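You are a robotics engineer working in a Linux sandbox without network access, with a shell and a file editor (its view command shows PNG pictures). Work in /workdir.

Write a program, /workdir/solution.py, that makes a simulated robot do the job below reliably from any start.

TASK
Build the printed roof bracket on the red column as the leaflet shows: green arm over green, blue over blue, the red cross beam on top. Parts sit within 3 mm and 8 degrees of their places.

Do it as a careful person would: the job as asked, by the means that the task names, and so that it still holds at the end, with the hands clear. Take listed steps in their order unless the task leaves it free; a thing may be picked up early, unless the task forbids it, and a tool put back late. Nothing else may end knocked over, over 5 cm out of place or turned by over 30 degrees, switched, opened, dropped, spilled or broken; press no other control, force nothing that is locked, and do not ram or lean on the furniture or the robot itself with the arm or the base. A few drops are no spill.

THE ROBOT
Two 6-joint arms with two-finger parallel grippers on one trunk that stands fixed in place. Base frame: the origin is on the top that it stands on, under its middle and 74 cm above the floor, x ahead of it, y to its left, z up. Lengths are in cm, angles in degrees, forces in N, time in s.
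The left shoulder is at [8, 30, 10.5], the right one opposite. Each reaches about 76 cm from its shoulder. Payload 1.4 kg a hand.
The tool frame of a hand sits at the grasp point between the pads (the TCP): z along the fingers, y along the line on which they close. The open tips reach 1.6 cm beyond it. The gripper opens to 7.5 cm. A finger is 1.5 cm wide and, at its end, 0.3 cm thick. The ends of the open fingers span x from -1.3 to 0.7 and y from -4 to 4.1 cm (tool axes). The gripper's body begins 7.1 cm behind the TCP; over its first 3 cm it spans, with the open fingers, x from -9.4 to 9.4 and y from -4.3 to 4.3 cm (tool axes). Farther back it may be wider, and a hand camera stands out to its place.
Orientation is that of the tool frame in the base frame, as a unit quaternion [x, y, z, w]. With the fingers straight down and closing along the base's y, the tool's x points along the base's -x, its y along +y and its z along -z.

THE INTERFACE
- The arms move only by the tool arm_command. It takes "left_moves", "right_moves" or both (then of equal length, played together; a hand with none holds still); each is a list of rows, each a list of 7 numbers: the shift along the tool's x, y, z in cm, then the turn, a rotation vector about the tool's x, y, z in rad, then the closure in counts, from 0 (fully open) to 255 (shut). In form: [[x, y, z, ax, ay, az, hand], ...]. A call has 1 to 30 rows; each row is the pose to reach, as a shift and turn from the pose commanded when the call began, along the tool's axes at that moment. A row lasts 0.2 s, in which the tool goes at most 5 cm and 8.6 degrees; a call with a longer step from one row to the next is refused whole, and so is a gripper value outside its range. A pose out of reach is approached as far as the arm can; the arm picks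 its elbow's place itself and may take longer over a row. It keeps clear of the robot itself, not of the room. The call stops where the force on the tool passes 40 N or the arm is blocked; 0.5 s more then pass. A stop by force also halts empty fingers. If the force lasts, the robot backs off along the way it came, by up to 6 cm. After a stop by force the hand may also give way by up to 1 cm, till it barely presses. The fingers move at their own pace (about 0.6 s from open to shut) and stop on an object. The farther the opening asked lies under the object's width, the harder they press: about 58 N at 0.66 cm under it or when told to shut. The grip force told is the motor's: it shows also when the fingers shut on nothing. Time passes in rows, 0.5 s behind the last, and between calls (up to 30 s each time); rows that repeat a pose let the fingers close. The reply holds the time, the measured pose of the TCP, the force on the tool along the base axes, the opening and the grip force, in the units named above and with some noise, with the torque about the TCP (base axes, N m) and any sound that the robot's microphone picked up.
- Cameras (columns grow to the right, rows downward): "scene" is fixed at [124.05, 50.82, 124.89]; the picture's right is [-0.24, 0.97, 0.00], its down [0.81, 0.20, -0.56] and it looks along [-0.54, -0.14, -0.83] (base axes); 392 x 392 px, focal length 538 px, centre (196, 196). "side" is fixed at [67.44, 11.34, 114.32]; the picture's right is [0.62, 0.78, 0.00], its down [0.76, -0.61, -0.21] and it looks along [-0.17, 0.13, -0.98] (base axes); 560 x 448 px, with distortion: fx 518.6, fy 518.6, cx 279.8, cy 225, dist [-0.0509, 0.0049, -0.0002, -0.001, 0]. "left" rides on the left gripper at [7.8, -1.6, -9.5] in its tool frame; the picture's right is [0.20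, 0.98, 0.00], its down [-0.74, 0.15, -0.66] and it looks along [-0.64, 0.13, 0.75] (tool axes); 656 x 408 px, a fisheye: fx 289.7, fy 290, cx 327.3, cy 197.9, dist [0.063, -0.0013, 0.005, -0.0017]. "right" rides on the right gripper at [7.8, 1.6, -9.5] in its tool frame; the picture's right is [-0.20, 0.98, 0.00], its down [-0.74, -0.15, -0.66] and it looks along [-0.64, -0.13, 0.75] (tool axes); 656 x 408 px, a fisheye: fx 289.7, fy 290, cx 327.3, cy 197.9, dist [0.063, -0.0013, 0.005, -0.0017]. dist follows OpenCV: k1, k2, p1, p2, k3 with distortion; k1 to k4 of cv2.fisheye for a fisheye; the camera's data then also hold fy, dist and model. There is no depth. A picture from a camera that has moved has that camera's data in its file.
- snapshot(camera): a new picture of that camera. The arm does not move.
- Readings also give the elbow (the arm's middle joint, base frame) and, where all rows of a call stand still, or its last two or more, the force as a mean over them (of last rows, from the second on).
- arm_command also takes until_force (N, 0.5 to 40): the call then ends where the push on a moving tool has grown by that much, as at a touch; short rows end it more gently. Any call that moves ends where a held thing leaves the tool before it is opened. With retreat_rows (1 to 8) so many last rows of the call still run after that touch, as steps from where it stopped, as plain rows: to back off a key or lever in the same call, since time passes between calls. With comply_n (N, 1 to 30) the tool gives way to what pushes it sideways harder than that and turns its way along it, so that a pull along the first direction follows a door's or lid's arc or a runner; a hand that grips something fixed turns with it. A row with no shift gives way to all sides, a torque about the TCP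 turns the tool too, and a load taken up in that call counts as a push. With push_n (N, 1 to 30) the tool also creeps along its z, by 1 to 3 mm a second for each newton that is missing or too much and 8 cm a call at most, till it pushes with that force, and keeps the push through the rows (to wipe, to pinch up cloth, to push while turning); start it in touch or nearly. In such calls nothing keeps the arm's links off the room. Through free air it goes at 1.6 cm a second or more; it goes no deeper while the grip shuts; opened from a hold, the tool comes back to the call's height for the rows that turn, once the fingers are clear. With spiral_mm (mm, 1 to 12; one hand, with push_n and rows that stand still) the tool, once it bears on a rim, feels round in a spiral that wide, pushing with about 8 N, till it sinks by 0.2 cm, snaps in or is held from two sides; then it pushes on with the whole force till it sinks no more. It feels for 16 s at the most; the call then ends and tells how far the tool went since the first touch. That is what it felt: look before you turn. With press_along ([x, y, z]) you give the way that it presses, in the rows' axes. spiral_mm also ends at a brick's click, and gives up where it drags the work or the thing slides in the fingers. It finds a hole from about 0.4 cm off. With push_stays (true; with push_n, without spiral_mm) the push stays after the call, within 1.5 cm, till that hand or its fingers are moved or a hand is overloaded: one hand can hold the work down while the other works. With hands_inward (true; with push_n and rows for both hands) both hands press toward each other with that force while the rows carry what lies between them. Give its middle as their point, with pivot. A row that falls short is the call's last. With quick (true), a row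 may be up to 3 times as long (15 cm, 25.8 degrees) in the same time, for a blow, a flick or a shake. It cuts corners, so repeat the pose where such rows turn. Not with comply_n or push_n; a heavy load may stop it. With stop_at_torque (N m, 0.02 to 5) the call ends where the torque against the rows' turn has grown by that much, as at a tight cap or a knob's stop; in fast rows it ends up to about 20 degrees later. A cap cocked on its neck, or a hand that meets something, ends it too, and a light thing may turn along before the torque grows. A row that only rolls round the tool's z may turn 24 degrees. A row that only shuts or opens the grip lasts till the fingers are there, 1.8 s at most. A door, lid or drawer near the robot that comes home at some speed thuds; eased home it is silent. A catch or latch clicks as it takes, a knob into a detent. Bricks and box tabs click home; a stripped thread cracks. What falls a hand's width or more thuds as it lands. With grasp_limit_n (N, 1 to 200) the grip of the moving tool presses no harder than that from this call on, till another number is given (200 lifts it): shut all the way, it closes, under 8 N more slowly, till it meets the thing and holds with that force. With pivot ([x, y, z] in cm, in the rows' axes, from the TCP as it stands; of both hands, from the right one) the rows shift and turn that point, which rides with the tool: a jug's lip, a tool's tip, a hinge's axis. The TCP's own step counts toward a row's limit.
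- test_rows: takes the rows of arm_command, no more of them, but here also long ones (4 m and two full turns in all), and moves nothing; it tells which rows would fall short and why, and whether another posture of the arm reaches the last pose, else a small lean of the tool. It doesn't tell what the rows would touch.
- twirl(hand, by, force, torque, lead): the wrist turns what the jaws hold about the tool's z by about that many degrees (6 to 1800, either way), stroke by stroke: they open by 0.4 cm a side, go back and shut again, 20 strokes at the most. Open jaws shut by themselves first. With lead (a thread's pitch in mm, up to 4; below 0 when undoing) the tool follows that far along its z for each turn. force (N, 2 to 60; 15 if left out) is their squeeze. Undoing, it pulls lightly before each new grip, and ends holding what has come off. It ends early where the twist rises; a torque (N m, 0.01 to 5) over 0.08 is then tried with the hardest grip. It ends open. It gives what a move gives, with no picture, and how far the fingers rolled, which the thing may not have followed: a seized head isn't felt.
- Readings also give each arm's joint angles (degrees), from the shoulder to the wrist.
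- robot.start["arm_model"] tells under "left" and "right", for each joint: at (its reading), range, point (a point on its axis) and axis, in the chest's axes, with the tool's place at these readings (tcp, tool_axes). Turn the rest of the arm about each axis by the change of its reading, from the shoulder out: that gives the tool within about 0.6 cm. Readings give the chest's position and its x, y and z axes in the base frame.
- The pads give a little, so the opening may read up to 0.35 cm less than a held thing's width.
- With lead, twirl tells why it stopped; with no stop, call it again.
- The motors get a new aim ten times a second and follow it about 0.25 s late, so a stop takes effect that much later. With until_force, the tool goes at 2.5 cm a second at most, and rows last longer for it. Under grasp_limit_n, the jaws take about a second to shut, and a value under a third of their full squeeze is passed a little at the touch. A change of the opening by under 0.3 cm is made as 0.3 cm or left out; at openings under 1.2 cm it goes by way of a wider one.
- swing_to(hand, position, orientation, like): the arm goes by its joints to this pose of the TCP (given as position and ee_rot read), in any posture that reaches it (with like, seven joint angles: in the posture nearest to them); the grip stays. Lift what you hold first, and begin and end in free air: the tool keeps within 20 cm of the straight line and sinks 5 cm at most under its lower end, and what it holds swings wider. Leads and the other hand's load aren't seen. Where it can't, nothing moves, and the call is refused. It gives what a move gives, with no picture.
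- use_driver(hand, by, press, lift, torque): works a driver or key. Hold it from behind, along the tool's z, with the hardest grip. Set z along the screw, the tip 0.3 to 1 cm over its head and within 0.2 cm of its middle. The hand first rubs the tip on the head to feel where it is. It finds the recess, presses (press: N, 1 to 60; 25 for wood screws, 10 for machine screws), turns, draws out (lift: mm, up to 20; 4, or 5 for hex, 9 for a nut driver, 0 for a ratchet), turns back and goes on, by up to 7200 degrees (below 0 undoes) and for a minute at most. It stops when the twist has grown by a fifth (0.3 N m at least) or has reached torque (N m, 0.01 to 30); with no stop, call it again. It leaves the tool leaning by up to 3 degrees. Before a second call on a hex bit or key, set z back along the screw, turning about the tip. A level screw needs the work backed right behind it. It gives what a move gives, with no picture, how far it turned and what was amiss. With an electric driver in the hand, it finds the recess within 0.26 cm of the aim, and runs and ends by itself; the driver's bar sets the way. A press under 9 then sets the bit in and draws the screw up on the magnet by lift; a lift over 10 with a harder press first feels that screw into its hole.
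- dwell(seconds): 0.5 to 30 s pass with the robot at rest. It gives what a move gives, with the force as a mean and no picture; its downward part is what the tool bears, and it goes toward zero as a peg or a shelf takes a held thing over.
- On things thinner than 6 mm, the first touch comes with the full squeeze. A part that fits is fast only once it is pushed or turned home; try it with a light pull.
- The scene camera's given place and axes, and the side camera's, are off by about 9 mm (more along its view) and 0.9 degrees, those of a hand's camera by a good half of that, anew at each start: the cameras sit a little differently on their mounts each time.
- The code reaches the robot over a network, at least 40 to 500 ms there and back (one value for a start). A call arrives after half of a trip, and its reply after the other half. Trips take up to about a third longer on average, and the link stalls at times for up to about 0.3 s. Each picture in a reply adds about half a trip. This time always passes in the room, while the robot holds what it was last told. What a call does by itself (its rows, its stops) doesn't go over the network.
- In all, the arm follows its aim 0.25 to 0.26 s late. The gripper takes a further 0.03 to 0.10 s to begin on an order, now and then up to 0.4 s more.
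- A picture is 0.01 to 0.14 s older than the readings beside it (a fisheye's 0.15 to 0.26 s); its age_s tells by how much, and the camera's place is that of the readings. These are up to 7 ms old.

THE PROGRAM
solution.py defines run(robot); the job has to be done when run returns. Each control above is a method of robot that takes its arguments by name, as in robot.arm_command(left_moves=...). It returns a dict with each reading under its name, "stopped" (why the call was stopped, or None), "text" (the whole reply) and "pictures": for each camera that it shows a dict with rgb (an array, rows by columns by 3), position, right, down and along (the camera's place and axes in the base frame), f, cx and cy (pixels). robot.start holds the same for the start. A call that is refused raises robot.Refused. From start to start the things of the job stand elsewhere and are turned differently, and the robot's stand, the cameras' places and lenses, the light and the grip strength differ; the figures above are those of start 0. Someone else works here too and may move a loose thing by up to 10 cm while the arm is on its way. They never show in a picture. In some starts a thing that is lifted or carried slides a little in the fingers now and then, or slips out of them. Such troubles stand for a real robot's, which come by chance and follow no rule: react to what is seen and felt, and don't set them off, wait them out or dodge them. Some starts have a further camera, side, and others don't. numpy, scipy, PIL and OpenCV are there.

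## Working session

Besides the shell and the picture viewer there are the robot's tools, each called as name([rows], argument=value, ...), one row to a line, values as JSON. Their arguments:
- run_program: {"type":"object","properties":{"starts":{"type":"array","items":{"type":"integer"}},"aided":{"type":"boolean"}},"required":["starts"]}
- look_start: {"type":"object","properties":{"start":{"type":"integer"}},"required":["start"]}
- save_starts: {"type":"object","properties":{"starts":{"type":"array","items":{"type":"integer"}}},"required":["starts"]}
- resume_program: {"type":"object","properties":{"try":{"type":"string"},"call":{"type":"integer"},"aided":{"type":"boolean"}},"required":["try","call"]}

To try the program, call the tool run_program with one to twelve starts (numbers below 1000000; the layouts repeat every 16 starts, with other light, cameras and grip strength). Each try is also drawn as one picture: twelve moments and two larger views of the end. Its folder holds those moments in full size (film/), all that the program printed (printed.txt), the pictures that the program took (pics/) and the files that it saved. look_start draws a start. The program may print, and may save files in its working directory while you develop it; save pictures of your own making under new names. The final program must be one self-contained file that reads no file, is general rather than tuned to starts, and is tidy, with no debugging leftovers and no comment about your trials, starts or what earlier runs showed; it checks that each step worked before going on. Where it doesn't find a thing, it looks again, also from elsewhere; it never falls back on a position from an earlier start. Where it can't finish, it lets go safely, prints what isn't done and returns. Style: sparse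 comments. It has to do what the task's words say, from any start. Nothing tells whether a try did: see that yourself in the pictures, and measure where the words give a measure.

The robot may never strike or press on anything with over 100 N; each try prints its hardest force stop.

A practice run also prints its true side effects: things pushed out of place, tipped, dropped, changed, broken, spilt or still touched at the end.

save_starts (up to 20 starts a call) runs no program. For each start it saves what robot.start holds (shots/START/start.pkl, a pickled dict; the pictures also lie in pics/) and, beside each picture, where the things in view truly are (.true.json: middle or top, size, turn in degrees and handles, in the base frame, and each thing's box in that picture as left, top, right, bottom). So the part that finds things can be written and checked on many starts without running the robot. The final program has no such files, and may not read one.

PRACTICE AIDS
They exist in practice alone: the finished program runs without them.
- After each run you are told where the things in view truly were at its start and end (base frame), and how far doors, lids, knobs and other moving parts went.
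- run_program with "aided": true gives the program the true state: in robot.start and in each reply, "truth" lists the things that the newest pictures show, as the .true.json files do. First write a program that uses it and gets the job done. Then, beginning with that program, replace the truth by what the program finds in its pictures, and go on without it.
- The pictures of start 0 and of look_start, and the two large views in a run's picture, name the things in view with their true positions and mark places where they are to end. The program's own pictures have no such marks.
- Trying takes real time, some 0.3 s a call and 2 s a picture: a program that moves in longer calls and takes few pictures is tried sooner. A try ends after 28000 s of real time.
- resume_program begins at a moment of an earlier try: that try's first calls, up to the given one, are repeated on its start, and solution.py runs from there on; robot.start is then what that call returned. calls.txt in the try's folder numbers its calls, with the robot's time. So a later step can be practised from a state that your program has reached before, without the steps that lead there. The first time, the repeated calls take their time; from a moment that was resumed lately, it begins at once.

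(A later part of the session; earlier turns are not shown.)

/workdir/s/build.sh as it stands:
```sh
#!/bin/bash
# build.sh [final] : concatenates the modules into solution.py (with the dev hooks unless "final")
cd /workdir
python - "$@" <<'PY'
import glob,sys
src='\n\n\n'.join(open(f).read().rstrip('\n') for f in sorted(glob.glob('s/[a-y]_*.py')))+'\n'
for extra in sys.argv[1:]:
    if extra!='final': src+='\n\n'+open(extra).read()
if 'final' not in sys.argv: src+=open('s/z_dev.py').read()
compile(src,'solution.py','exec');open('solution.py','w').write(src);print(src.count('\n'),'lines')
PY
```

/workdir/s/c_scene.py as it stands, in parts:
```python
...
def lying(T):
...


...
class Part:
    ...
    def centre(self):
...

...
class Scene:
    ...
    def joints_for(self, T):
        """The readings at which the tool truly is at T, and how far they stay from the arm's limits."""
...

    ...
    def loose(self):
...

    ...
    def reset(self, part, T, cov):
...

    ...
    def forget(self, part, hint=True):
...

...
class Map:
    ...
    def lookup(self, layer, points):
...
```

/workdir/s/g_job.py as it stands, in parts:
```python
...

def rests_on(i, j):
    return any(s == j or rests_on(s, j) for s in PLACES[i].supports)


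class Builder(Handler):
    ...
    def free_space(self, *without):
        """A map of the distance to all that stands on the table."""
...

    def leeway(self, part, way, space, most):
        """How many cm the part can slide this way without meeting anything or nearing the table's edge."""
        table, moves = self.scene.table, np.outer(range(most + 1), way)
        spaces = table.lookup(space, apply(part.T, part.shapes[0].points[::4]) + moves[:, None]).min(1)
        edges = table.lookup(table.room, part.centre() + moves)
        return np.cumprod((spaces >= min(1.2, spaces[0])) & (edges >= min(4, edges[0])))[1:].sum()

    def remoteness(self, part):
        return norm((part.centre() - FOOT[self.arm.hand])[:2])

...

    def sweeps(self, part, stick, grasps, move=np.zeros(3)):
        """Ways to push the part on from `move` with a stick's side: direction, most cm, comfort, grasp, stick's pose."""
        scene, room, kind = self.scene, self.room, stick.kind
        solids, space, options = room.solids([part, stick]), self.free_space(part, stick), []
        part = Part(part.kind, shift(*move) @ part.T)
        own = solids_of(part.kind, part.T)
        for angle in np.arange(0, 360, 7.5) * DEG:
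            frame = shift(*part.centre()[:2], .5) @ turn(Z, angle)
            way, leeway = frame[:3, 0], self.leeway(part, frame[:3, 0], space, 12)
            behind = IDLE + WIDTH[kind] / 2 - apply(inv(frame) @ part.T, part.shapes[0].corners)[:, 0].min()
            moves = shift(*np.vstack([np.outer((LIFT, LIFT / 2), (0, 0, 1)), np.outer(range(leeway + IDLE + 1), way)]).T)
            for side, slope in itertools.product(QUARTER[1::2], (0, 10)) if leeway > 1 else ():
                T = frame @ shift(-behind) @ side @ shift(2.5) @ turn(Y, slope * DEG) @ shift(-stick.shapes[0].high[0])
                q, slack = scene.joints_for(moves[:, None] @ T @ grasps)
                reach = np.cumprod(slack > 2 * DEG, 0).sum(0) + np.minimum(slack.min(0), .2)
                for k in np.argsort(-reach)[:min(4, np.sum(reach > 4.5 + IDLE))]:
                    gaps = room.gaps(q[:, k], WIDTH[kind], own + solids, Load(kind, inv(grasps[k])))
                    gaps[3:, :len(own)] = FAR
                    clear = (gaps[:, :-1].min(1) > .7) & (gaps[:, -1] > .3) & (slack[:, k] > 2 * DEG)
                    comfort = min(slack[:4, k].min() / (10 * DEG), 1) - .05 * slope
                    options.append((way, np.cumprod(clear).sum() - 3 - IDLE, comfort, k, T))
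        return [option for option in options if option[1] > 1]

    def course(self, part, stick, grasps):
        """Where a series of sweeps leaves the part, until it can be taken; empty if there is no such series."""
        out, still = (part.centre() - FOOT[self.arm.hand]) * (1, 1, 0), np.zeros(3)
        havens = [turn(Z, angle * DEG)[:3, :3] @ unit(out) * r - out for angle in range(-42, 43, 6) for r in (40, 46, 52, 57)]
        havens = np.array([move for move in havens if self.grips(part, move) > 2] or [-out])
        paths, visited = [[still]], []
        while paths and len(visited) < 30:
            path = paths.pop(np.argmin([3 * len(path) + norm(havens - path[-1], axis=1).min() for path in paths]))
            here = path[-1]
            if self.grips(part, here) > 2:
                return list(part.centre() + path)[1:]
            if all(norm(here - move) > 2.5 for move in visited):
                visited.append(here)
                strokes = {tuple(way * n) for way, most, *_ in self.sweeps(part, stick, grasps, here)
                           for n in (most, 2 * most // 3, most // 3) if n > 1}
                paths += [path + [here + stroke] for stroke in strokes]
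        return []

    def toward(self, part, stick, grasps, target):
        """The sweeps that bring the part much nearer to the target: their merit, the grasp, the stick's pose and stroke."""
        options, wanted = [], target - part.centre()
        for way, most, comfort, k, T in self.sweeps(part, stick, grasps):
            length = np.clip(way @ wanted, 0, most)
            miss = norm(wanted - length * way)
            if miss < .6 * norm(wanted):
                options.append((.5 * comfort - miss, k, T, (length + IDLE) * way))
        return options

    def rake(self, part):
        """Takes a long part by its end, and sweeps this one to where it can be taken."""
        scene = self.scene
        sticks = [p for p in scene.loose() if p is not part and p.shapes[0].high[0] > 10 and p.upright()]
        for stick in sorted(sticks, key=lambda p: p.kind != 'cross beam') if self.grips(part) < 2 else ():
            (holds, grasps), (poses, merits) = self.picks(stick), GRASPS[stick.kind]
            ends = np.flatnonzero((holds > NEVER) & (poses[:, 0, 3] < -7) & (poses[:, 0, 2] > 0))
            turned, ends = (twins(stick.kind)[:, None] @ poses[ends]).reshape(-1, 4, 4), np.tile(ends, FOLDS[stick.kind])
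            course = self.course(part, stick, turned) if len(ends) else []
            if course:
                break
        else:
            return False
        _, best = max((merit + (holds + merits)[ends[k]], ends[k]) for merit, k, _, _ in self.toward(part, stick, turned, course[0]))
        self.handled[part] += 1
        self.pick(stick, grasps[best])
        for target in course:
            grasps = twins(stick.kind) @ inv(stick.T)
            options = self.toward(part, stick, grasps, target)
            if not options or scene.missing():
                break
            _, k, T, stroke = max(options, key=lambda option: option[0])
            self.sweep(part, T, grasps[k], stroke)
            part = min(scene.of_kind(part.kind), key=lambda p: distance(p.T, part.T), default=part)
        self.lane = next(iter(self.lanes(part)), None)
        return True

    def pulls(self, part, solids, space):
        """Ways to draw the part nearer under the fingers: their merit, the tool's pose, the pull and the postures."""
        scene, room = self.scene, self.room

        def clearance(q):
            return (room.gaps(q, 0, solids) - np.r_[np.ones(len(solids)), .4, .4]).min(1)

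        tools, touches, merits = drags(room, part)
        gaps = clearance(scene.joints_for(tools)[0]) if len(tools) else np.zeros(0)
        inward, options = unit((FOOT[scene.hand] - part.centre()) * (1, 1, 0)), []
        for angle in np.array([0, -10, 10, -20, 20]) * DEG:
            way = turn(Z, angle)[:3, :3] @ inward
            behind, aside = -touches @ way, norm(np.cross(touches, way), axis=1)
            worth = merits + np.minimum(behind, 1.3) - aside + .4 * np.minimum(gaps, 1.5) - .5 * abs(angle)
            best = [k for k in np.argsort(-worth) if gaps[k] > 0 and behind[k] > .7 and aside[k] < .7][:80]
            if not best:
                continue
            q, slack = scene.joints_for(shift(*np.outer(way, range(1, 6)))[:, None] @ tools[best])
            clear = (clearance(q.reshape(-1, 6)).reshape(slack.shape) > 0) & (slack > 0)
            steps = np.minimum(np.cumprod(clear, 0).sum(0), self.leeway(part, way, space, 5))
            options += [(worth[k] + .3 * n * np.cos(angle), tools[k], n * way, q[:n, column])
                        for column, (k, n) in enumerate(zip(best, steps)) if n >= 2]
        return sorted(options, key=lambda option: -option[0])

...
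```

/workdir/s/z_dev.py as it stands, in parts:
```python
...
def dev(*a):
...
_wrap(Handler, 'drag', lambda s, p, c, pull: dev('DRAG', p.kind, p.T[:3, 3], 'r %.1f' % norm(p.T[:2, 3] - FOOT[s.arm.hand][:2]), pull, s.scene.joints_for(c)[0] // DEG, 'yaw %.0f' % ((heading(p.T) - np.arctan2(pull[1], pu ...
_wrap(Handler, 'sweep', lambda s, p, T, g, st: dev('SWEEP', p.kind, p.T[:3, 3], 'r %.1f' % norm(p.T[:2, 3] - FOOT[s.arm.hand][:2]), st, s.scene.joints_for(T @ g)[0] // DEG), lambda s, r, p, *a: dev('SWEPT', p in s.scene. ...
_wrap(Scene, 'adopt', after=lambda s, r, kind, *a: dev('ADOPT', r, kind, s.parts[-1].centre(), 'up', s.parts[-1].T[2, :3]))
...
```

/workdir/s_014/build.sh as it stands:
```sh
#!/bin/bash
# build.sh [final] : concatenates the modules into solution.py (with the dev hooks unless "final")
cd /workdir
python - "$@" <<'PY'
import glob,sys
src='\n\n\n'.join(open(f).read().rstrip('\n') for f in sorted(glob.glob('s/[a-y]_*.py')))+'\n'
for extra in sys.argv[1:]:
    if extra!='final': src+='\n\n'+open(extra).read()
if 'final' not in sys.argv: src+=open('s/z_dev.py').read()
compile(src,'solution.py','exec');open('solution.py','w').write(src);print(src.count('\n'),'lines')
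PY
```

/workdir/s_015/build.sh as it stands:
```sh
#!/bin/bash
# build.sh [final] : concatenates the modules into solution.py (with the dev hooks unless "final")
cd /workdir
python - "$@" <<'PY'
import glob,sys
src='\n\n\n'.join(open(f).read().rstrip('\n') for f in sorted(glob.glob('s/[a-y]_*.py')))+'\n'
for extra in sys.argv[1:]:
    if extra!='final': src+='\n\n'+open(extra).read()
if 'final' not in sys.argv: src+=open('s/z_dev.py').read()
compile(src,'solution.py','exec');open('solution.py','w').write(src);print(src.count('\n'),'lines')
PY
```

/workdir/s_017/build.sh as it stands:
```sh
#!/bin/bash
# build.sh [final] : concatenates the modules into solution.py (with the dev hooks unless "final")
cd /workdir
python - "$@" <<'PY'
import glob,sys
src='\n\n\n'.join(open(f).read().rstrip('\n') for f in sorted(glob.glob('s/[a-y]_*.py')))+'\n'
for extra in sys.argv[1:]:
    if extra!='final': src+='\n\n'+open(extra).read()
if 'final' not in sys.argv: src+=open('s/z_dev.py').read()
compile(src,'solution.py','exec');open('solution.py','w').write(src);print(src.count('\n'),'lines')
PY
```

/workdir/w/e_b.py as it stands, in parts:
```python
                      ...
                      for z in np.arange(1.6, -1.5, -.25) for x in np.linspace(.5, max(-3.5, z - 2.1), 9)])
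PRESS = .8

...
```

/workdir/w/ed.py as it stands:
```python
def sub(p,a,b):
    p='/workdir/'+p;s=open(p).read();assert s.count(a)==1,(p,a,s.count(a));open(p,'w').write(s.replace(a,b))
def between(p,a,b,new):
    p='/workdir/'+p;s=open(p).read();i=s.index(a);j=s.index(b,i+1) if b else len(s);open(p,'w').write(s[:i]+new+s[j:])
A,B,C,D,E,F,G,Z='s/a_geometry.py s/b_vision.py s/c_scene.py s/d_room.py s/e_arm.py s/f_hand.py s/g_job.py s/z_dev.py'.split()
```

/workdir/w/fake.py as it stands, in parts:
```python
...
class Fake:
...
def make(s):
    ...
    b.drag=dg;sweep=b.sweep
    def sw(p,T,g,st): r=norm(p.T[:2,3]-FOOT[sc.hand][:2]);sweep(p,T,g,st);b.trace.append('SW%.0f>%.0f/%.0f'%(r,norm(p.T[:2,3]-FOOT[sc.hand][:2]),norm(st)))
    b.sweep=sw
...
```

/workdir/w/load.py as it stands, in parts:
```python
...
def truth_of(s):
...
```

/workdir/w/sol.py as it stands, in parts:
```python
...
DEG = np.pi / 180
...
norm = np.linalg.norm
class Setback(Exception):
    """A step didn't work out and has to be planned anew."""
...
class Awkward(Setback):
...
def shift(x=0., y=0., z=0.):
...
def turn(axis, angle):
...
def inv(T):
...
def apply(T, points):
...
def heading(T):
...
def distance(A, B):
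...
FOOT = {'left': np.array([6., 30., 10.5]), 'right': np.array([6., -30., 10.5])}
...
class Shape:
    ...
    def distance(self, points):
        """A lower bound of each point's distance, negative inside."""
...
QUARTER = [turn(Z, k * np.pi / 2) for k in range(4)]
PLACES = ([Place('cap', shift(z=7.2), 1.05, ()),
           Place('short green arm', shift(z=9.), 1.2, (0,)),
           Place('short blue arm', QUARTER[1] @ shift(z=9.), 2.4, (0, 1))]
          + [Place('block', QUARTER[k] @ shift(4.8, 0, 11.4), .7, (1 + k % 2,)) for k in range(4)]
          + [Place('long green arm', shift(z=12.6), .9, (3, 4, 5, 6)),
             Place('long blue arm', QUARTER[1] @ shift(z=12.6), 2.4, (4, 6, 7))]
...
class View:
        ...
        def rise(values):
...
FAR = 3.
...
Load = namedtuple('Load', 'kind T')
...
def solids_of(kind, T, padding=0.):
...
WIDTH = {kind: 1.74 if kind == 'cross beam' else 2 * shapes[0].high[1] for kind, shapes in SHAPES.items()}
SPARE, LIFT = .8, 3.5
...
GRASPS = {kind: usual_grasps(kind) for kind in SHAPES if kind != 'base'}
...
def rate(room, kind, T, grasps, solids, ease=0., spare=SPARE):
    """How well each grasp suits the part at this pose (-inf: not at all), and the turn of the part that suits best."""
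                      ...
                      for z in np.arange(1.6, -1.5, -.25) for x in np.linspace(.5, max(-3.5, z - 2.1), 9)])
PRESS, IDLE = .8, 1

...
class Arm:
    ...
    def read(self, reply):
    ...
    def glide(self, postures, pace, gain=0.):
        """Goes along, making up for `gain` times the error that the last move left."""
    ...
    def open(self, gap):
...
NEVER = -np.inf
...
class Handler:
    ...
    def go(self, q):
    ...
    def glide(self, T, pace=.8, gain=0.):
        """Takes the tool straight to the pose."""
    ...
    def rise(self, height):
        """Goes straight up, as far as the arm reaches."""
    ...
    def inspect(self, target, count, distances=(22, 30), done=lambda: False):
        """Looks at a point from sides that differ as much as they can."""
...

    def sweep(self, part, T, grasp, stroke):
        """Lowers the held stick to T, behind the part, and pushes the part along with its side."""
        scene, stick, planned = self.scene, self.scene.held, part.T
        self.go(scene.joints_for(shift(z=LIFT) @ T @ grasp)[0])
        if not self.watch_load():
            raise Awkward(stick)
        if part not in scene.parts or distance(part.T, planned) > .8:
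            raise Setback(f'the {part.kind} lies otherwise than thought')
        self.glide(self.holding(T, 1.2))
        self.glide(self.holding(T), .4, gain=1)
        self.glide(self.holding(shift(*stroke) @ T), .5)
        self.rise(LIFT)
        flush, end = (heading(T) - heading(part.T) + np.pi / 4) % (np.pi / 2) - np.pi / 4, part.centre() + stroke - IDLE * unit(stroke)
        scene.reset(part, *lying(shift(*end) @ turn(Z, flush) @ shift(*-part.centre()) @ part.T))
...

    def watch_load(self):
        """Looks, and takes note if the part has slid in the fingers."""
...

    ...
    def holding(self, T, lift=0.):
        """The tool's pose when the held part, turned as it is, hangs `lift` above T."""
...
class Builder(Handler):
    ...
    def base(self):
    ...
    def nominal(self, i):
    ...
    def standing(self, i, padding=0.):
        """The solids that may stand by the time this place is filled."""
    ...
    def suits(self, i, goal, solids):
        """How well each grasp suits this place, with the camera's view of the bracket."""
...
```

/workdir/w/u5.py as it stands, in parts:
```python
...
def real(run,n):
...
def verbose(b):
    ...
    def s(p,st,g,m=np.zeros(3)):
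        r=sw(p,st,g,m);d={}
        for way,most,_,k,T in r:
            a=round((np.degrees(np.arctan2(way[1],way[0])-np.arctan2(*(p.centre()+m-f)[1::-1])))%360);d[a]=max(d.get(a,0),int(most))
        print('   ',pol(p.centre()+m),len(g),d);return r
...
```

```bash
cd /workdir/w; export OMP_NUM_THREADS=1; cat > e1.py <<'E'
from ed import *
between(G,'    def leeway(self','    def remoteness(self','''    def leeway(self, part, moves, space):
        """How many of these moves the part can make without meeting anything or nearing the table's edge."""
        table, moves = self.scene.table, np.vstack([np.zeros(3), moves])
        spaces = table.lookup(space, apply(part.T, part.shapes[0].points[::4]) + moves[:, None]).min(1)
        edges = table.lookup(table.room, part.centre() + moves)
        return np.cumprod((spaces >= min(1.2, spaces[0])) & (edges >= min(4, edges[0])))[1:].sum()

''')
sub(G,"self.leeway(part, way, space, 5))","self.leeway(part, moves, space))")
sub(G,"""            q, slack = scene.joints_for(shift(*np.outer(way, range(1, 6)))[:, None] @ tools[best])
""","""            moves = np.outer(range(1, 6), way)
            q, slack = scene.joints_for(shift(*moves.T)[:, None] @ tools[best])
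""")
between(G,'    def sweeps(self','    def course(self','''    def sweeps(self, part, stick, grasps, move=np.zeros(3)):
        """Ways to push the part on from `move` with a stick's side: the part's path, the stick's, the grasp and the comfort."""
        scene, room, kind = self.scene, self.room, stick.kind
        solids, space, options = room.solids([part, stick]), self.free_space(part, stick), []
        part = Part(part.kind, shift(*move) @ part.T)
        own = solids_of(part.kind, part.T)
        for angle, side, (radius, slope) in itertools.product(np.arange(0, 360, 7.5) * DEG, (1, -1), STROKES):
            frame, pivot = shift(*part.centre()[:2], .5) @ turn(Z, angle), shift(y=side * radius)
            arc = frame @ pivot @ turn(Z, side * np.arange(-1, 13) / radius) @ inv(pivot)
            path = (arc[2:] - frame)[:, :3, 3]
            leeway = self.leeway(part, path, space)
            if leeway < 2:
                continue
            behind = WIDTH[kind] / 2 - apply(inv(frame) @ part.T, part.shapes[0].corners)[:, 0].min()
            poses = (arc[:leeway + 2] @ shift(-behind) @ QUARTER[-side] @ shift(OVERHANG) @ turn(Y, slope * DEG)
                     @ shift(-stick.shapes[0].high[0]))
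            descent = shift(z=np.array([LIFT, LIFT / 2])) @ poses[0]
            q, slack = scene.joints_for(np.concatenate([descent, poses])[:, None] @ grasps)
            reach = np.cumprod(slack > 2 * DEG, 0).sum(0) + np.minimum(slack.min(0), .2)
            for k in np.argsort(-reach)[:min(4, np.sum(reach > 5.5))]:
                gaps = room.gaps(q[:, k], WIDTH[kind], own + solids, Load(kind, inv(grasps[k])))
                gaps[3:, :len(own)] = FAR
                most = np.cumprod((gaps[:, :-1].min(1) > .7) & (gaps[:, -1] > .3) & (slack[:, k] > 2 * DEG)).sum() - 4
                if most > 1:
                    options.append((path[:most], poses, k, min(slack[:4, k].min() / (10 * DEG), 1) - .05 * slope))
        return options

''')
sub(G,"""                strokes = {tuple(way * n) for way, most, *_ in self.sweeps(part, stick, grasps, here)
                           for n in (most, 2 * most // 3, most // 3) if n > 1}
""","""                strokes = {tuple(move) for moves, *_ in self.sweeps(part, stick, grasps, here) for move in moves[:0:-4]}
""")
between(G,'    def toward(self','    def rake(self','''    def toward(self, part, stick, grasps, target):
        """The sweeps that bring the part much nearer to the target: merit, grasp, the stick's first and last pose, move."""
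        options, wanted = [], target - part.centre()
        for path, poses, k, comfort in self.sweeps(part, stick, grasps):
            misses = norm(path - wanted, axis=1)
            if misses.min() < .6 * norm(wanted):
                options.append((.5 * comfort - misses.min(), k, poses[0], poses[misses.argmin() + 2], path[misses.argmin()]))
        return options

''')
sub(G,"for merit, k, _, _ in self.toward(","for merit, k, *_ in self.toward(")
sub(G,"""            _, k, T, stroke = max(options, key=lambda option: option[0])
            self.sweep(part, T, grasps[k], stroke)
""","""            _, k, *stroke = max(options, key=lambda option: option[0])
            self.sweep(part, grasps[k], *stroke)
""")
sub(D,"PRESS, IDLE = .8, 1","PRESS = .8")
sub(G,"""

def rests_on""","""# Sweeps with a stick: the radius of the stroke and the stick's slope, and how far its end passes the middle of the part.
STROKES, OVERHANG = ((1e4, 0), (28, 0), (1e4, 10)), 2.2


def rests_on""".join(["\n",""]) if False else """# Sweeps with a stick: the radius of the stroke and the stick's slope, and how far its end passes the middle of the part.
STROKES, OVERHANG = ((1e4, 0), (28, 0), (1e4, 10)), 2.2


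def rests_on""")
between(F,'    def sweep(self','    def watch_load(self','''    def sweep(self, part, grasp, start, end, move):
        """Lowers the held stick behind the part, and pushes the part along with its side."""
        scene, stick, planned = self.scene, self.scene.held, part.T
        self.go(scene.joints_for(shift(z=LIFT) @ start @ grasp)[0])
        if not self.watch_load():
            raise Awkward(stick)
        if part not in scene.parts or distance(part.T, planned) > .8:
            raise Setback(f'the {part.kind} lies otherwise than thought')
        self.glide(self.holding(start, 1.2))
        self.glide(self.holding(start), .4, gain=1)
        self.glide(self.holding(end), .5)
        self.rise(LIFT)
        flush = (heading(start) - heading(part.T) + np.pi / 4) % (np.pi / 2) - np.pi / 4 + heading(inv(start) @ end)
        scene.reset(part, *lying(shift(*part.centre() + move) @ turn(Z, flush) @ shift(*-part.centre()) @ part.T))
        part.lead = 0
        self.inspect(part.centre(), 1)

''')
E
python e1.py; sed -n 1,12p ../s/g_job.py
python - <<'E'
s=open('u5.py').read()
s=s.replace("for way,most,_,k,T in r:\n","for path,*_ in r:\n            way,most=path[-1],len(path)\n");open('u5.py','w').write(s)
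s=open('fake.py').read()
s=s.replace("def sw(p,T,g,st): r=norm(p.T[:2,3]-FOOT[sc.hand][:2]);sweep(p,T,g,st)","def sw(p,g,T,E,st): r=norm(p.T[:2,3]-FOOT[sc.hand][:2]);sweep(p,g,T,E,st)").replace("'SW%.0f>%.0f/%.0f'%(","('SW' if abs(heading(inv(T)@E))<.01 else 'ARC')+('^' if T[2,2]<.995 else '')+'%.0f>%.0f/%.0f'%(");open('fake.py','w').write(s)
s=open('../s/z_dev.py').read()
s=s.replace("lambda s, p, T, g, st: dev('SWEEP',","lambda s, p, g, T, E, st: dev('SWEEP', 'arc %.0f slope %.0f' % (heading(inv(T) @ E) / DEG, np.arccos(min(1, T[2, 2])) / DEG),");open('../s/z_dev.py','w').write(s)
E
(timeout 550 python plan_view.py 14 8 2 > o1.txt) & sleep 2; timeout 500 python u5.py 019/25 184 | cut -c1-200; wait; cat o1.txt
```

```text
# ---------------------------------------------------------------- the job

LAST_PLACE = {p.kind: i for i, p in enumerate(PLACES)}
PROBES = .11 * np.array([[0, 0, 0], [-1, 0, 0], [0, 1, 0], [0, -1, 0], [1, 0, 0]])
# Sweeps with a stick: the radius of the stroke and the stick's slope, and how far its end passes the middle of the part.
STROKES, OVERHANG = ((1e4, 0), (28, 0), (1e4, 10)), 2.2


def rests_on(i, j):
    return any(s == j or rests_on(s, j) for s in PLACES[i].supports)


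[36.2  47.13] 48.5 [35.99 48.1 ]
    76/6 56 {81: 4, 84: 3, 111: 12, 106: 2, 119: 12, 114: 6, 126: 12, 125: 11}
    70/14 56 {346: 3, 9: 6, 16: 4, 24: 3, 39: 4, 46: 3, 76: 3, 88: 12, 83: 7, 84: 4, 87: 3, 96: 12, 95: 4, 94: 3, 91: 8, 99: 8, 114: 4, 126: 12, 121: 5, 133: 12, 134: 5, 264: 5, 251: 12, 271: 7, 259: 
    62/22 56 {338: 5, 336: 2, 334: 4, 345: 7, 342: 3, 341: 4, 340: 5, 353: 7, 348: 5, 0: 9, 8: 2, 30: 7, 38: 6, 76: 2, 83: 6, 88: 5, 87: 4, 91: 6, 96: 5, 98: 6, 106: 7, 113: 8, 121: 9, 128: 4, 138: 10
course cross beam 59/18 56 [22, 30, 38, 45] 76/6 ['70/14', '62/22', '51/25'] t11
    76/6 56 {81: 4, 84: 3, 111: 12, 106: 2, 119: 12, 114: 6, 126: 12, 125: 11}
    76/6 4 {84: 3, 119: 12, 114: 5, 126: 12}
    70/14 4 {346: 3, 9: 6, 16: 4, 24: 3, 76: 3, 88: 12, 84: 4, 91: 8, 114: 3, 133: 12, 137: 8, 251: 12, 259: 12, 271: 7, 279: 3, 301: 5, 302: 6, 304: 12}
    62/22 4 {338: 7, 335: 3, 345: 7, 339: 6, 353: 6, 0: 9, 8: 3, 30: 6, 38: 5, 76: 2, 83: 6, 88: 5, 91: 6, 97: 6, 98: 6, 106: 7, 113: 8, 128: 3, 143: 7, 151: 5, 158: 9, 166: 11, 168: 2, 181: 8, 203: 4
no place to set the cross beam down
['CB*', 'CB', 'ARC76>70/12', 'ARC70>62/12', 'SW62>51/11', 'B*']
14 B* B* B* CB ARC74>67/12 SW^67>56/12 B*
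8 B* B* CB* CB SW^69>60/11 SW^60>55/6 B*
2 B* B* CB ARC68>57/12 B* CB ARC73>66/12 SW^66>57/9 B* CB ARC76>70/12 ARC70>62/12 SW62>53/9
```

```bash
cd /workdir; s/build.sh; rm -rf s_023; cp -r s s_023
```

```text
2439 lines
```

run_program(starts=[41,34,46,40,37], aided=true)

```text
start 41: the program ran to its end; ended at 1513 s after 723 calls; force stops 0; side effects: none; picture: runs/023_start41/film.png
truly, at the start (base frame, cm): column base middle [48.1, 30.7, 4.1], turned 40.0 degrees; cap block middle [15.2, 6.0, 1.5], turned 108.0 degrees; short green arm middle [28.8, 31.0, 1.6], turned -130.0 degrees; short blue arm middle [16.2, 22.0, 1.6], turned -147.0 degrees; bearing block middle [50.5, 5.6, 1.1], turned -130.0 degrees; bearing block middle [26.7, -3.6, 1.1], turned -51.0 degrees; bearing block middle [43.9, -1.5, 1.1], turned -61.0 degrees; bearing block middle [37.4, -3.1, 1.1], turned -180.0 degrees; long green arm middle [25.8, 19.4, 1.6], turned 45.0 degrees; long blue arm middle [32.1, 9.8, 1.6], turned -171.0 degrees; bearing block middle [55.2, 19.6, 1.1], turned 9.0 degrees; bearing block middle [43.0, 15.8, 1.1], turned -132.0 degrees; bearing block middle [69.9, 25.9, 1.1], turned -162.0 degrees; bearing block middle [81.0, 38.5, 1.1], turned -174.0 degrees; cross beam middle [63.4, 50.3, 1.0], turned -28.0 degrees; leaflet middle [28.6, 54.3, 13.3], turned 50.0 degrees
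truly, at the end (base frame, cm): column base middle [49.2, 38.5, 4.1], turned 30.0 degrees; cap block middle [49.2, 38.6, 8.7], turned -59.0 degrees; short green arm middle [49.2, 38.6, 10.6], turned -149.0 degrees; short blue arm middle [49.2, 38.6, 10.6], turned 121.0 degrees; bearing block middle [50.5, 5.6, 1.1], turned -130.0 degrees; bearing block middle [51.6, 34.5, 12.5], turned -59.0 degrees; bearing block middle [43.9, -1.5, 1.1], turned -61.0 degrees; bearing block middle [46.7, 42.8, 12.5], turned -59.0 degrees; long green arm middle [49.4, 38.7, 14.2], turned 31.0 degrees; long blue arm middle [31.7, 10.1, 1.6], turned 96.0 degrees; bearing block middle [45.1, 36.2, 12.5], turned 31.0 degrees; bearing block middle [53.4, 41.1, 12.5], turned -150.0 degrees; bearing block middle [59.0, 21.4, 1.1], turned 177.0 degrees; bearing block middle [50.9, 21.1, 1.1], turned -172.0 degrees; cross beam middle [19.4, -5.7, 1.0], turned 151.0 degrees
the block cannot be put there as it is held
no way to bring a long blue arm to its place
no way to bring a long blue arm to its place
no way to bring a long blue arm to its place
no way to bring a long blue arm to its place
no way to bring a long blue arm to its place
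no way to bring a long blue arm to its place
no way to bring a long blue arm to its place
no way to bring a long blue arm to its place
no way to bring a long blue arm to its place
no way to bring a long blue arm to its place
no way to bring a long blue arm to its place
no way to bring a long blue arm to its place
no way to bring a long blue arm to its place
no way to bring a long blue arm to its place
no way to bring a long blue arm to its place
no way to bring a long blue arm to its place
no way to bring a long blue arm to its place
no way to bring a long blue arm to its place
no way to bring a long blue arm to its place
no way to bring a long blue arm to its place
no way to bring a long blue arm to its place
no way to bring a long blue arm to its place
no way to bring a long blue arm to its place
no way to bring a long blue arm to its place
no way to bring a long blue arm to its place
giving up: too many setbacks
not built in: long blue arm, block, block, block, block, cross beam
calls 723 looks 138 sim 1513 cpu 518 real 2062

start 34: the program ran to its end; ended at 1466 s after 865 calls; force stops 0; side effects: none; picture: runs/023_start34/film.png
truly, at the start (base frame, cm): column base middle [45.7, 33.9, 4.1], turned 45.0 degrees; cap block middle [17.4, 6.4, 1.5], turned 159.0 degrees; short green arm middle [35.1, 19.3, 1.6], turned 27.0 degrees; short blue arm middle [44.9, 12.8, 1.6], turned 22.0 degrees; bearing block middle [29.0, 6.8, 1.1], turned -37.0 degrees; bearing block middle [52.8, 22.3, 1.1], turned 56.0 degrees; bearing block middle [34.2, 3.3, 1.1], turned -78.0 degrees; bearing block middle [20.7, -2.8, 1.1], turned -121.0 degrees; long green arm middle [25.7, 29.1, 1.6], turned -128.0 degrees; long blue arm middle [29.7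, 22.6, 1.6], turned 45.0 degrees; bearing block middle [65.2, 27.3, 1.1], turned -15.0 degrees; bearing block middle [80.3, 44.2, 1.1], turned -65.0 degrees; bearing block middle [73.2, 38.7, 1.1], turned 30.0 degrees; bearing block middle [74.6, 56.1, 1.1], turned 130.0 degrees; cross beam middle [59.9, 52.3, 1.0], turned 93.0 degrees; leaflet middle [28.1, 61.1, 13.3], turned 51.0 degrees
truly, at the end (base frame, cm): column base middle [45.7, 33.9, 4.1], turned 45.0 degrees; cap block middle [45.7, 33.9, 8.7], turned -44.0 degrees; short green arm middle [45.8, 33.9, 10.6], turned 45.0 degrees; short blue arm middle [45.8, 33.8, 10.6], turned -45.0 degrees; bearing block middle [42.4, 37.2, 12.5], turned -45.0 degrees; bearing block middle [49.1, 37.3, 12.5], turned -135.0 degrees; bearing block middle [51.9, 27.6, 16.0], turned -45.0 degrees; bearing block middle [49.2, 30.4, 12.5], turned -45.0 degrees; long green arm middle [45.7, 33.8, 14.1], turned -135.0 degrees; long blue arm middle [45.7, 33.8, 14.1], turned -45.0 degrees; bearing block middle [51.9, 40.0, 16.0], turned -135.0 degrees; bearing block middle [39.4, 40.1, 16.0], turned -45.0 degrees; bearing block middle [42.4, 30.5, 12.5], turned 45.0 degrees; bearing block middle [39.5, 27.6, 16.0], turned 45.0 degrees; cross beam middle [45.7, 33.8, 17.2], turned 45.0 degrees; leaflet middle [28.1, 61.1, 13.3], turned 51.0 degrees
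stopped in row 1 (left hand): the held thing left the tool; the commanded pose is now the measured one
the short green arm slipped out of the fingers
the short green arm does not go in
the short green arm does not go in
the short green arm does not go in
the short green arm does not go in
the bracket stands
calls 865 looks 161 sim 1466 cpu 165 real 1908

start 46: the program ran to its end; ended at 1146 s after 642 calls; force stops 0; side effects: none; picture: runs/023_start46/film.png
truly, at the start (base frame, cm): column base middle [45.6, 26.9, 4.1], turned 48.0 degrees; cap block middle [15.6, -4.4, 1.5], turned 103.0 degrees; short green arm middle [30.7, 13.3, 1.6], turned -152.0 degrees; short blue arm middle [46.5, 7.8, 1.6], turned 141.0 degrees; bearing block middle [34.8, 3.3, 1.1], turned -132.0 degrees; bearing block middle [19.4, 3.8, 1.1], turned -112.0 degrees; bearing block middle [37.3, -3.3, 1.1], turned 152.0 degrees; bearing block middle [56.5, 8.1, 1.1], turned -75.0 degrees; long green arm middle [23.1, 23.5, 1.6], turned 50.0 degrees; long blue arm middle [25.6, 19.5, 1.6], turned 45.0 degrees; bearing block middle [67.9, 25.0, 1.1], turned 163.0 degrees; bearing block middle [65.4, 18.9, 1.1], turned -26.0 degrees; bearing block middle [52.0, 15.4, 1.1], turned 73.0 degrees; bearing block middle [79.5, 36.6, 1.1], turned -41.0 degrees; cross beam middle [60.3, 44.6, 1.0], turned 91.0 degrees; leaflet middle [31.1, 53.5, 13.3], turned 46.0 degrees
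truly, at the end (base frame, cm): column base middle [45.6, 26.9, 4.1], turned 48.0 degrees; cap block middle [45.6, 26.9, 8.7], turned -42.0 degrees; short green arm middle [45.6, 26.9, 10.6], turned 48.0 degrees; short blue arm middle [45.6, 26.9, 10.6], turned 138.0 degrees; bearing block middle [49.2, 23.7, 12.5], turned 138.0 degrees; bearing block middle [48.8, 30.5, 12.5], turned 48.0 degrees; bearing block middle [51.5, 33.5, 16.0], turned -132.0 degrees; bearing block middle [39.0, 32.8, 16.0], turned -42.0 degrees; long green arm middle [45.6, 26.9, 14.1], turned 48.0 degrees; long blue arm middle [45.6, 26.9, 14.1], turned -42.0 degrees; bearing block middle [39.8, 20.4, 16.0], turned -132.0 degrees; bearing block middle [42.0, 30.1, 12.5], turned -42.0 degrees; bearing block middle [52.2, 21.1, 16.0], turned 138.0 degrees; bearing block middle [42.4, 23.4, 12.5], turned 48.0 degrees; cross beam middle [45.6, 26.9, 17.2], turned 48.0 degrees; leaflet middle [31.1, 53.5, 13.3], turned 46.0 degrees
the block lies otherwise than thought
stopped in row 10 (left hand): the held thing left the tool; the commanded pose is now the measured one
the short green arm slipped out of the fingers
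the bracket stands
calls 642 looks 128 sim 1146 cpu 136 real 1441

start 40: the program ran to its end; ended at 1832 s after 735 calls; force stops 0; side effects: none; picture: runs/023_start40/film.png
truly, at the start (base frame, cm): column base middle [45.3, 28.1, 4.1], turned 40.0 degrees; cap block middle [17.8, 0.7, 1.5], turned -75.0 degrees; short green arm middle [29.8, -8.1, 1.6], turned 120.0 degrees; short blue arm middle [40.5, 6.4, 1.6], turned 47.0 degrees; bearing block middle [30.8, 25.0, 1.1], turned 73.0 degrees; bearing block middle [34.4, -2.4, 1.1], turned 96.0 degrees; bearing block middle [44.8, 2.0, 1.1], turned 88.0 degrees; bearing block middle [34.7, 7.4, 1.1], turned -115.0 degrees; long green arm middle [16.4, 17.8, 1.6], turned 69.0 degrees; long blue arm middle [31.7, 14.2, 1.6], turned 45.0 degrees; bearing block middle [49.6, 13.2, 1.1], turned -144.0 degrees; bearing block middle [74.3, 36.3, 1.1], turned 124.0 degrees; bearing block middle [55.0, 11.2, 1.1], turned 31.0 degrees; bearing block middle [64.5, 23.8, 1.1], turned 97.0 degrees; cross beam middle [61.9, 49.9, 1.0], turned 48.0 degrees; leaflet middle [28.2, 52.8, 13.3], turned 47.0 degrees
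truly, at the end (base frame, cm): column base middle [53.0, 30.1, 4.1], turned 22.0 degrees; cap block middle [53.0, 30.1, 8.7], turned 113.0 degrees; short green arm middle [53.0, 30.1, 10.6], turned -157.0 degrees; short blue arm middle [53.0, 30.1, 10.6], turned -67.0 degrees; bearing block middle [57.4, 32.0, 12.5], turned -158.0 degrees; bearing block middle [34.4, -2.4, 1.1], turned 96.0 degrees; bearing block middle [51.0, 34.5, 12.5], turned 114.0 degrees; bearing block middle [48.6, 28.3, 12.5], turned -158.0 degrees; long green arm middle [53.1, 30.2, 14.2], turned -158.0 degrees; long blue arm middle [34.7, 16.5, 1.6], turned -80.0 degrees; bearing block middle [49.6, 13.2, 1.1], turned -144.0 degrees; bearing block middle [54.9, 25.7, 12.5], turned -67.0 degrees; bearing block middle [55.0, 11.2, 1.1], turned 31.0 degrees; bearing block middle [26.0, 17.3, 1.1], turned -22.0 degrees; cross beam middle [21.3, 0.7, 1.0], turned 16.0 degrees; leaflet middle [28.2, 52.8, 13.3], turned 47.0 degrees
the block does not show where it was
left hand out of reach, approached as far as the arm can
left hand out of reach, approached as far as the arm can
the cap does not go in
the cross beam does not show where it was
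the cross beam does not show where it was
the short blue arm does not go in
no way to bring a long blue arm to its place
no way to bring a long blue arm to its place
no way to bring a long blue arm to its place
no way to bring a long blue arm to its place
no way to bring a long blue arm to its place
no way to bring a long blue arm to its place
no way to bring a long blue arm to its place
no way to bring a long blue arm to its place
no way to bring a long blue arm to its place
no way to bring a long blue arm to its place
no way to bring a long blue arm to its place
no way to bring a long blue arm to its place
no way to bring a long blue arm to its place
no way to bring a long blue arm to its place
no way to bring a long blue arm to its place
no way to bring a long blue arm to its place
no way to bring a long blue arm to its place
no way to bring a long blue arm to its place
no way to bring a long blue arm to its place
no way to bring a long blue arm to its place
no way to bring a long blue arm to its place
no way to bring a long blue arm to its place
no way to bring a long blue arm to its place
no way to bring a long blue arm to its place
no way to bring a long blue arm to its place
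giving up: too many setbacks
not built in: long blue arm, block, block, block, block, cross beam
calls 735 looks 163 sim 1832 cpu 522 real 2383

start 37: the program ran to its end; ended at 1166 s after 705 calls; force stops 0; side effects: none; picture: runs/023_start37/film.png
truly, at the start (base frame, cm): column base middle [45.6, 34.1, 4.1], turned 46.0 degrees; cap block middle [26.8, 6.7, 1.5], turned 153.0 degrees; short green arm middle [21.0, 29.0, 1.6], turned -145.0 degrees; short blue arm middle [19.9, -2.7, 1.6], turned 20.0 degrees; bearing block middle [46.0, 14.6, 1.1], turned 81.0 degrees; bearing block middle [34.7, 38.4, 1.1], turned 43.0 degrees; bearing block middle [41.1, 20.2, 1.1], turned 59.0 degrees; bearing block middle [53.0, 22.3, 1.1], turned -65.0 degrees; long green arm middle [25.5, 26.0, 1.6], turned 48.0 degrees; long blue arm middle [27.4, 21.0, 1.6], turned 43.0 degrees; bearing block middle [43.1, 9.2, 1.1], turned 163.0 degrees; bearing block middle [80.6, 43.2, 1.1], turned 7.0 degrees; bearing block middle [76.0, 36.1, 1.1], turned -161.0 degrees; bearing block middle [72.4, 29.8, 1.1], turned 81.0 degrees; cross beam middle [59.4, 51.6, 1.0], turned 90.0 degrees; leaflet middle [27.5, 56.7, 13.3], turned 45.0 degrees
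truly, at the end (base frame, cm): column base middle [45.6, 34.1, 4.1], turned 46.0 degrees; cap block middle [45.6, 34.1, 8.7], turned -44.0 degrees; short green arm middle [45.6, 34.0, 10.6], turned -134.0 degrees; short blue arm middle [45.7, 34.0, 10.6], turned 137.0 degrees; bearing block middle [42.2, 37.3, 12.5], turned -43.0 degrees; bearing block middle [49.1, 30.7, 12.5], turned -43.0 degrees; bearing block middle [49.0, 37.5, 12.5], turned 46.0 degrees; bearing block middle [42.4, 30.6, 12.5], turned 46.0 degrees; long green arm middle [45.7, 34.0, 14.1], turned 46.0 degrees; long blue arm middle [45.7, 33.9, 14.1], turned -43.0 degrees; bearing block middle [51.8, 40.3, 16.0], turned -134.0 degrees; bearing block middle [39.6, 27.6, 16.0], turned 46.0 degrees; bearing block middle [39.3, 40.0, 16.0], turned -44.0 degrees; bearing block middle [52.1, 27.8, 16.0], turned 136.0 degrees; cross beam middle [45.7, 33.9, 17.2], turned 46.0 degrees; leaflet middle [27.5, 56.7, 13.3], turned 45.0 degrees
the bracket stands
calls 705 looks 131 sim 1166 cpu 131 real 1517
```

```bash
cd /workdir/w; export OMP_NUM_THREADS=1; python mv.py 023/41,023/40,023/34,023/46,023/37; cat > u6.py <<'E'
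from u5 import *
for run,n in (('023/41',723),('023/40',735)):
    b=real(run,n);sc,room=b.scene,b.room;print(run,b.remoteness(b.base()),(heading(b.base().T)-np.arctan2(*(b.base().centre()-FOOT['left'])[1::-1]))/DEG)
    fx=room.solids([p for p in sc.parts if p.kind!='base'])
    for i,pl in enumerate(PLACES):
        w=b.suits(i,b.nominal(i),fx+b.standing(i));g=GRASPS[pl.kind][0][w>NEVER]
        print(' ',i,pl.kind,len(g),'%.1f'%w.max(),sorted({(round(x[0,3]),round(np.degrees(np.arctan2(x[0,2],-x[2,2]))),round(float(np.sign(x[2,0])))) for x in g})[:12] if i in(8,13) else '')
E
python u6.py | cut -c1-260
```

```text
023/41 column base between 26 28 [48.1 30.7  4.1 40. ] [  1.1   7.8   0.  -10. ]
023/40 column base between 30 34 [45.3 28.1  4.1 40. ] [  8.3   2.7   0.  -18. ]
023/40 column base between 91 97 [53.6 30.8  4.1 22. ] [-0.6 -0.6  0.   0. ]
023/40 column base between 114 117 [53.  30.2  4.1 22. ] [ 0.  -0.1  0.   0. ]
023/41 44.22805080210925 19.416964024420658
  0 cap 63 1.7 
  1 short green arm 76 1.2 
  2 short blue arm 29 0.3 
  3 block 12 1.5 
  4 block 8 -0.3 
  5 block 32 1.7 
  6 block 17 1.3 
  7 long green arm 93 1.5 
  8 long blue arm 0 -inf []
  9 block 6 -0.8 
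  10 block 7 -0.3 
  11 block 37 1.6 
  12 block 6 -0.6 
  13 cross beam 66 1.3 [(-7, 22, -1), (-7, 30, -1), (-7, 38, -1), (-7, 45, -1), (-7, 53, -1), (-7, 60, -1), (-5, 22, -1), (-5, 30, -1), (-5, 38, -1), (-5, 45, -1), (-5, 53, -1), (-5, 60, -1)]
023/40 46.50120627138511 21.45260177954667
  0 cap 70 1.7 
  1 short green arm 67 1.2 
  2 short blue arm 28 0.3 
  3 block 11 1.6 
  4 block 7 -0.3 
  5 block 32 1.6 
  6 block 11 1.2 
  7 long green arm 86 1.5 
  8 long blue arm 0 -inf []
  9 block 3 -1.5 
  10 block 7 -0.5 
  11 block 37 1.6 
  12 block 5 -0.6 
  13 cross beam 56 1.3 [(-7, 22, -1), (-7, 30, -1), (-7, 38, -1), (-7, 45, -1), (-7, 53, -1), (-7, 60, -1), (-5, 22, -1), (-5, 30, -1), (-5, 38, -1), (-5, 45, -1), (-5, 53, -1), (-5, 60, -1)]
```

```bash
cd /workdir/w; export OMP_NUM_THREADS=1; cat > u7.py <<'E'
from plan_view import *
b=make(9);sc,room=b.scene,b.room;sc.leaflet=None;f=FOOT['left']
for p in sc.loose(): sc.forget(p,hint=False)
able={k:np.max([rate(room,k,shift(f[0]+r,f[1])@turn(Z,a*DEG),GRASPS[k][0],[])[0] for r in (25,35,45,55) for a in range(0,180,22)],0)>NEVER for k in GRASPS}
print({k:int(v.sum()) for k,v in able.items()})
for r in map(int,sys.argv[1:]):
    row=[]
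    for a in (0,10,20,30,38,45,52,60,70,80):
        b.base().T=shift(f[0]+r,f[1])@turn(Z,a*DEG);fx=room.solids()
        n=[int(((rate(room,pl.kind,b.nominal(i),GRASPS[pl.kind][0],fx+b.standing(i))[0]>NEVER)&able[pl.kind]).sum()) for i,pl in enumerate(PLACES)]
        row.append('%-12s'%(('%d@%d'%(min(n),np.argmin(n))) if min(n) else 'X'+','.join(str(i) for i,x in enumerate(n) if not x)))
    print(r,*row,flush=True)
E
python u7.py 17 22 27 32 37 > o1.txt & sleep 2; python u7.py 41 44 47 50 53 > o2.txt; wait; cat o1.txt; tail -5 o2.txt; python - <<'E'
from load import *
for s in range(16):
    T=[T for k,T in truth_of(s) if k=='base'][0];h='left' if T[1,3]>0 else 'right';o=T[:3,3]-FOOT[h]
    print(s,'%.0f/%.0f'%(norm(o[:2]),((heading(T)-np.arctan2(o[1],o[0]))/DEG)%90),end='; ')
E
```

```text
{'cap': 72, 'block': 37, 'short green arm': 304, 'short blue arm': 311, 'long green arm': 337, 'long blue arm': 344, 'cross beam': 247}
17 X5,11        X11          X11          X11          X11          2@11         X10          X10          X10          X4,10       
22 3@11         4@11         2@11         X11          4@11         4@10         4@10         X10          2@10         3@10        
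27 5@10         5@10         5@10         5@10         5@10         5@10         5@11         5@11         5@11         5@11        
32 4@9          4@9          4@9          5@10         8@10         12@9         8@9          5@11         4@12         4@12        
37 X8           3@9          3@9          4@9          6@12         8@9          6@9          4@12         3@12         3@12        
41 X2,8         X8           3@9          3@9          4@12         5@9          4@9          3@12         3@12         2@7         
44 X2,8         X8           1@8          2@9          3@9          3@9          3@9          2@12         2@12         X7          
47 X2,8         X2,8         X8           1@9          1@9          1@9          1@12         1@9          X7           X1,7        
50 X2,8,9       X2,8,9       X2,8,9       X9,12        X9,12        X9,12        X9,12        X9,12        X1,7,12      X1,7,12     
53 X2,8,9       X2,8,9       X2,8,9,12    X8,9,12      X9,12        X3,6,9,12    X9,12        X7,9,12      X1,7,9,12    X1,7,12     
0 40/39; 1 39/51; 2 40/39; 3 27/53; 4 40/35; 5 40/40; 6 40/9; 7 44/34; 8 39/43; 9 42/39; 10 42/43; 11 30/53; 12 41/35; 13 37/62; 14 40/52; 15 43/39; 
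```

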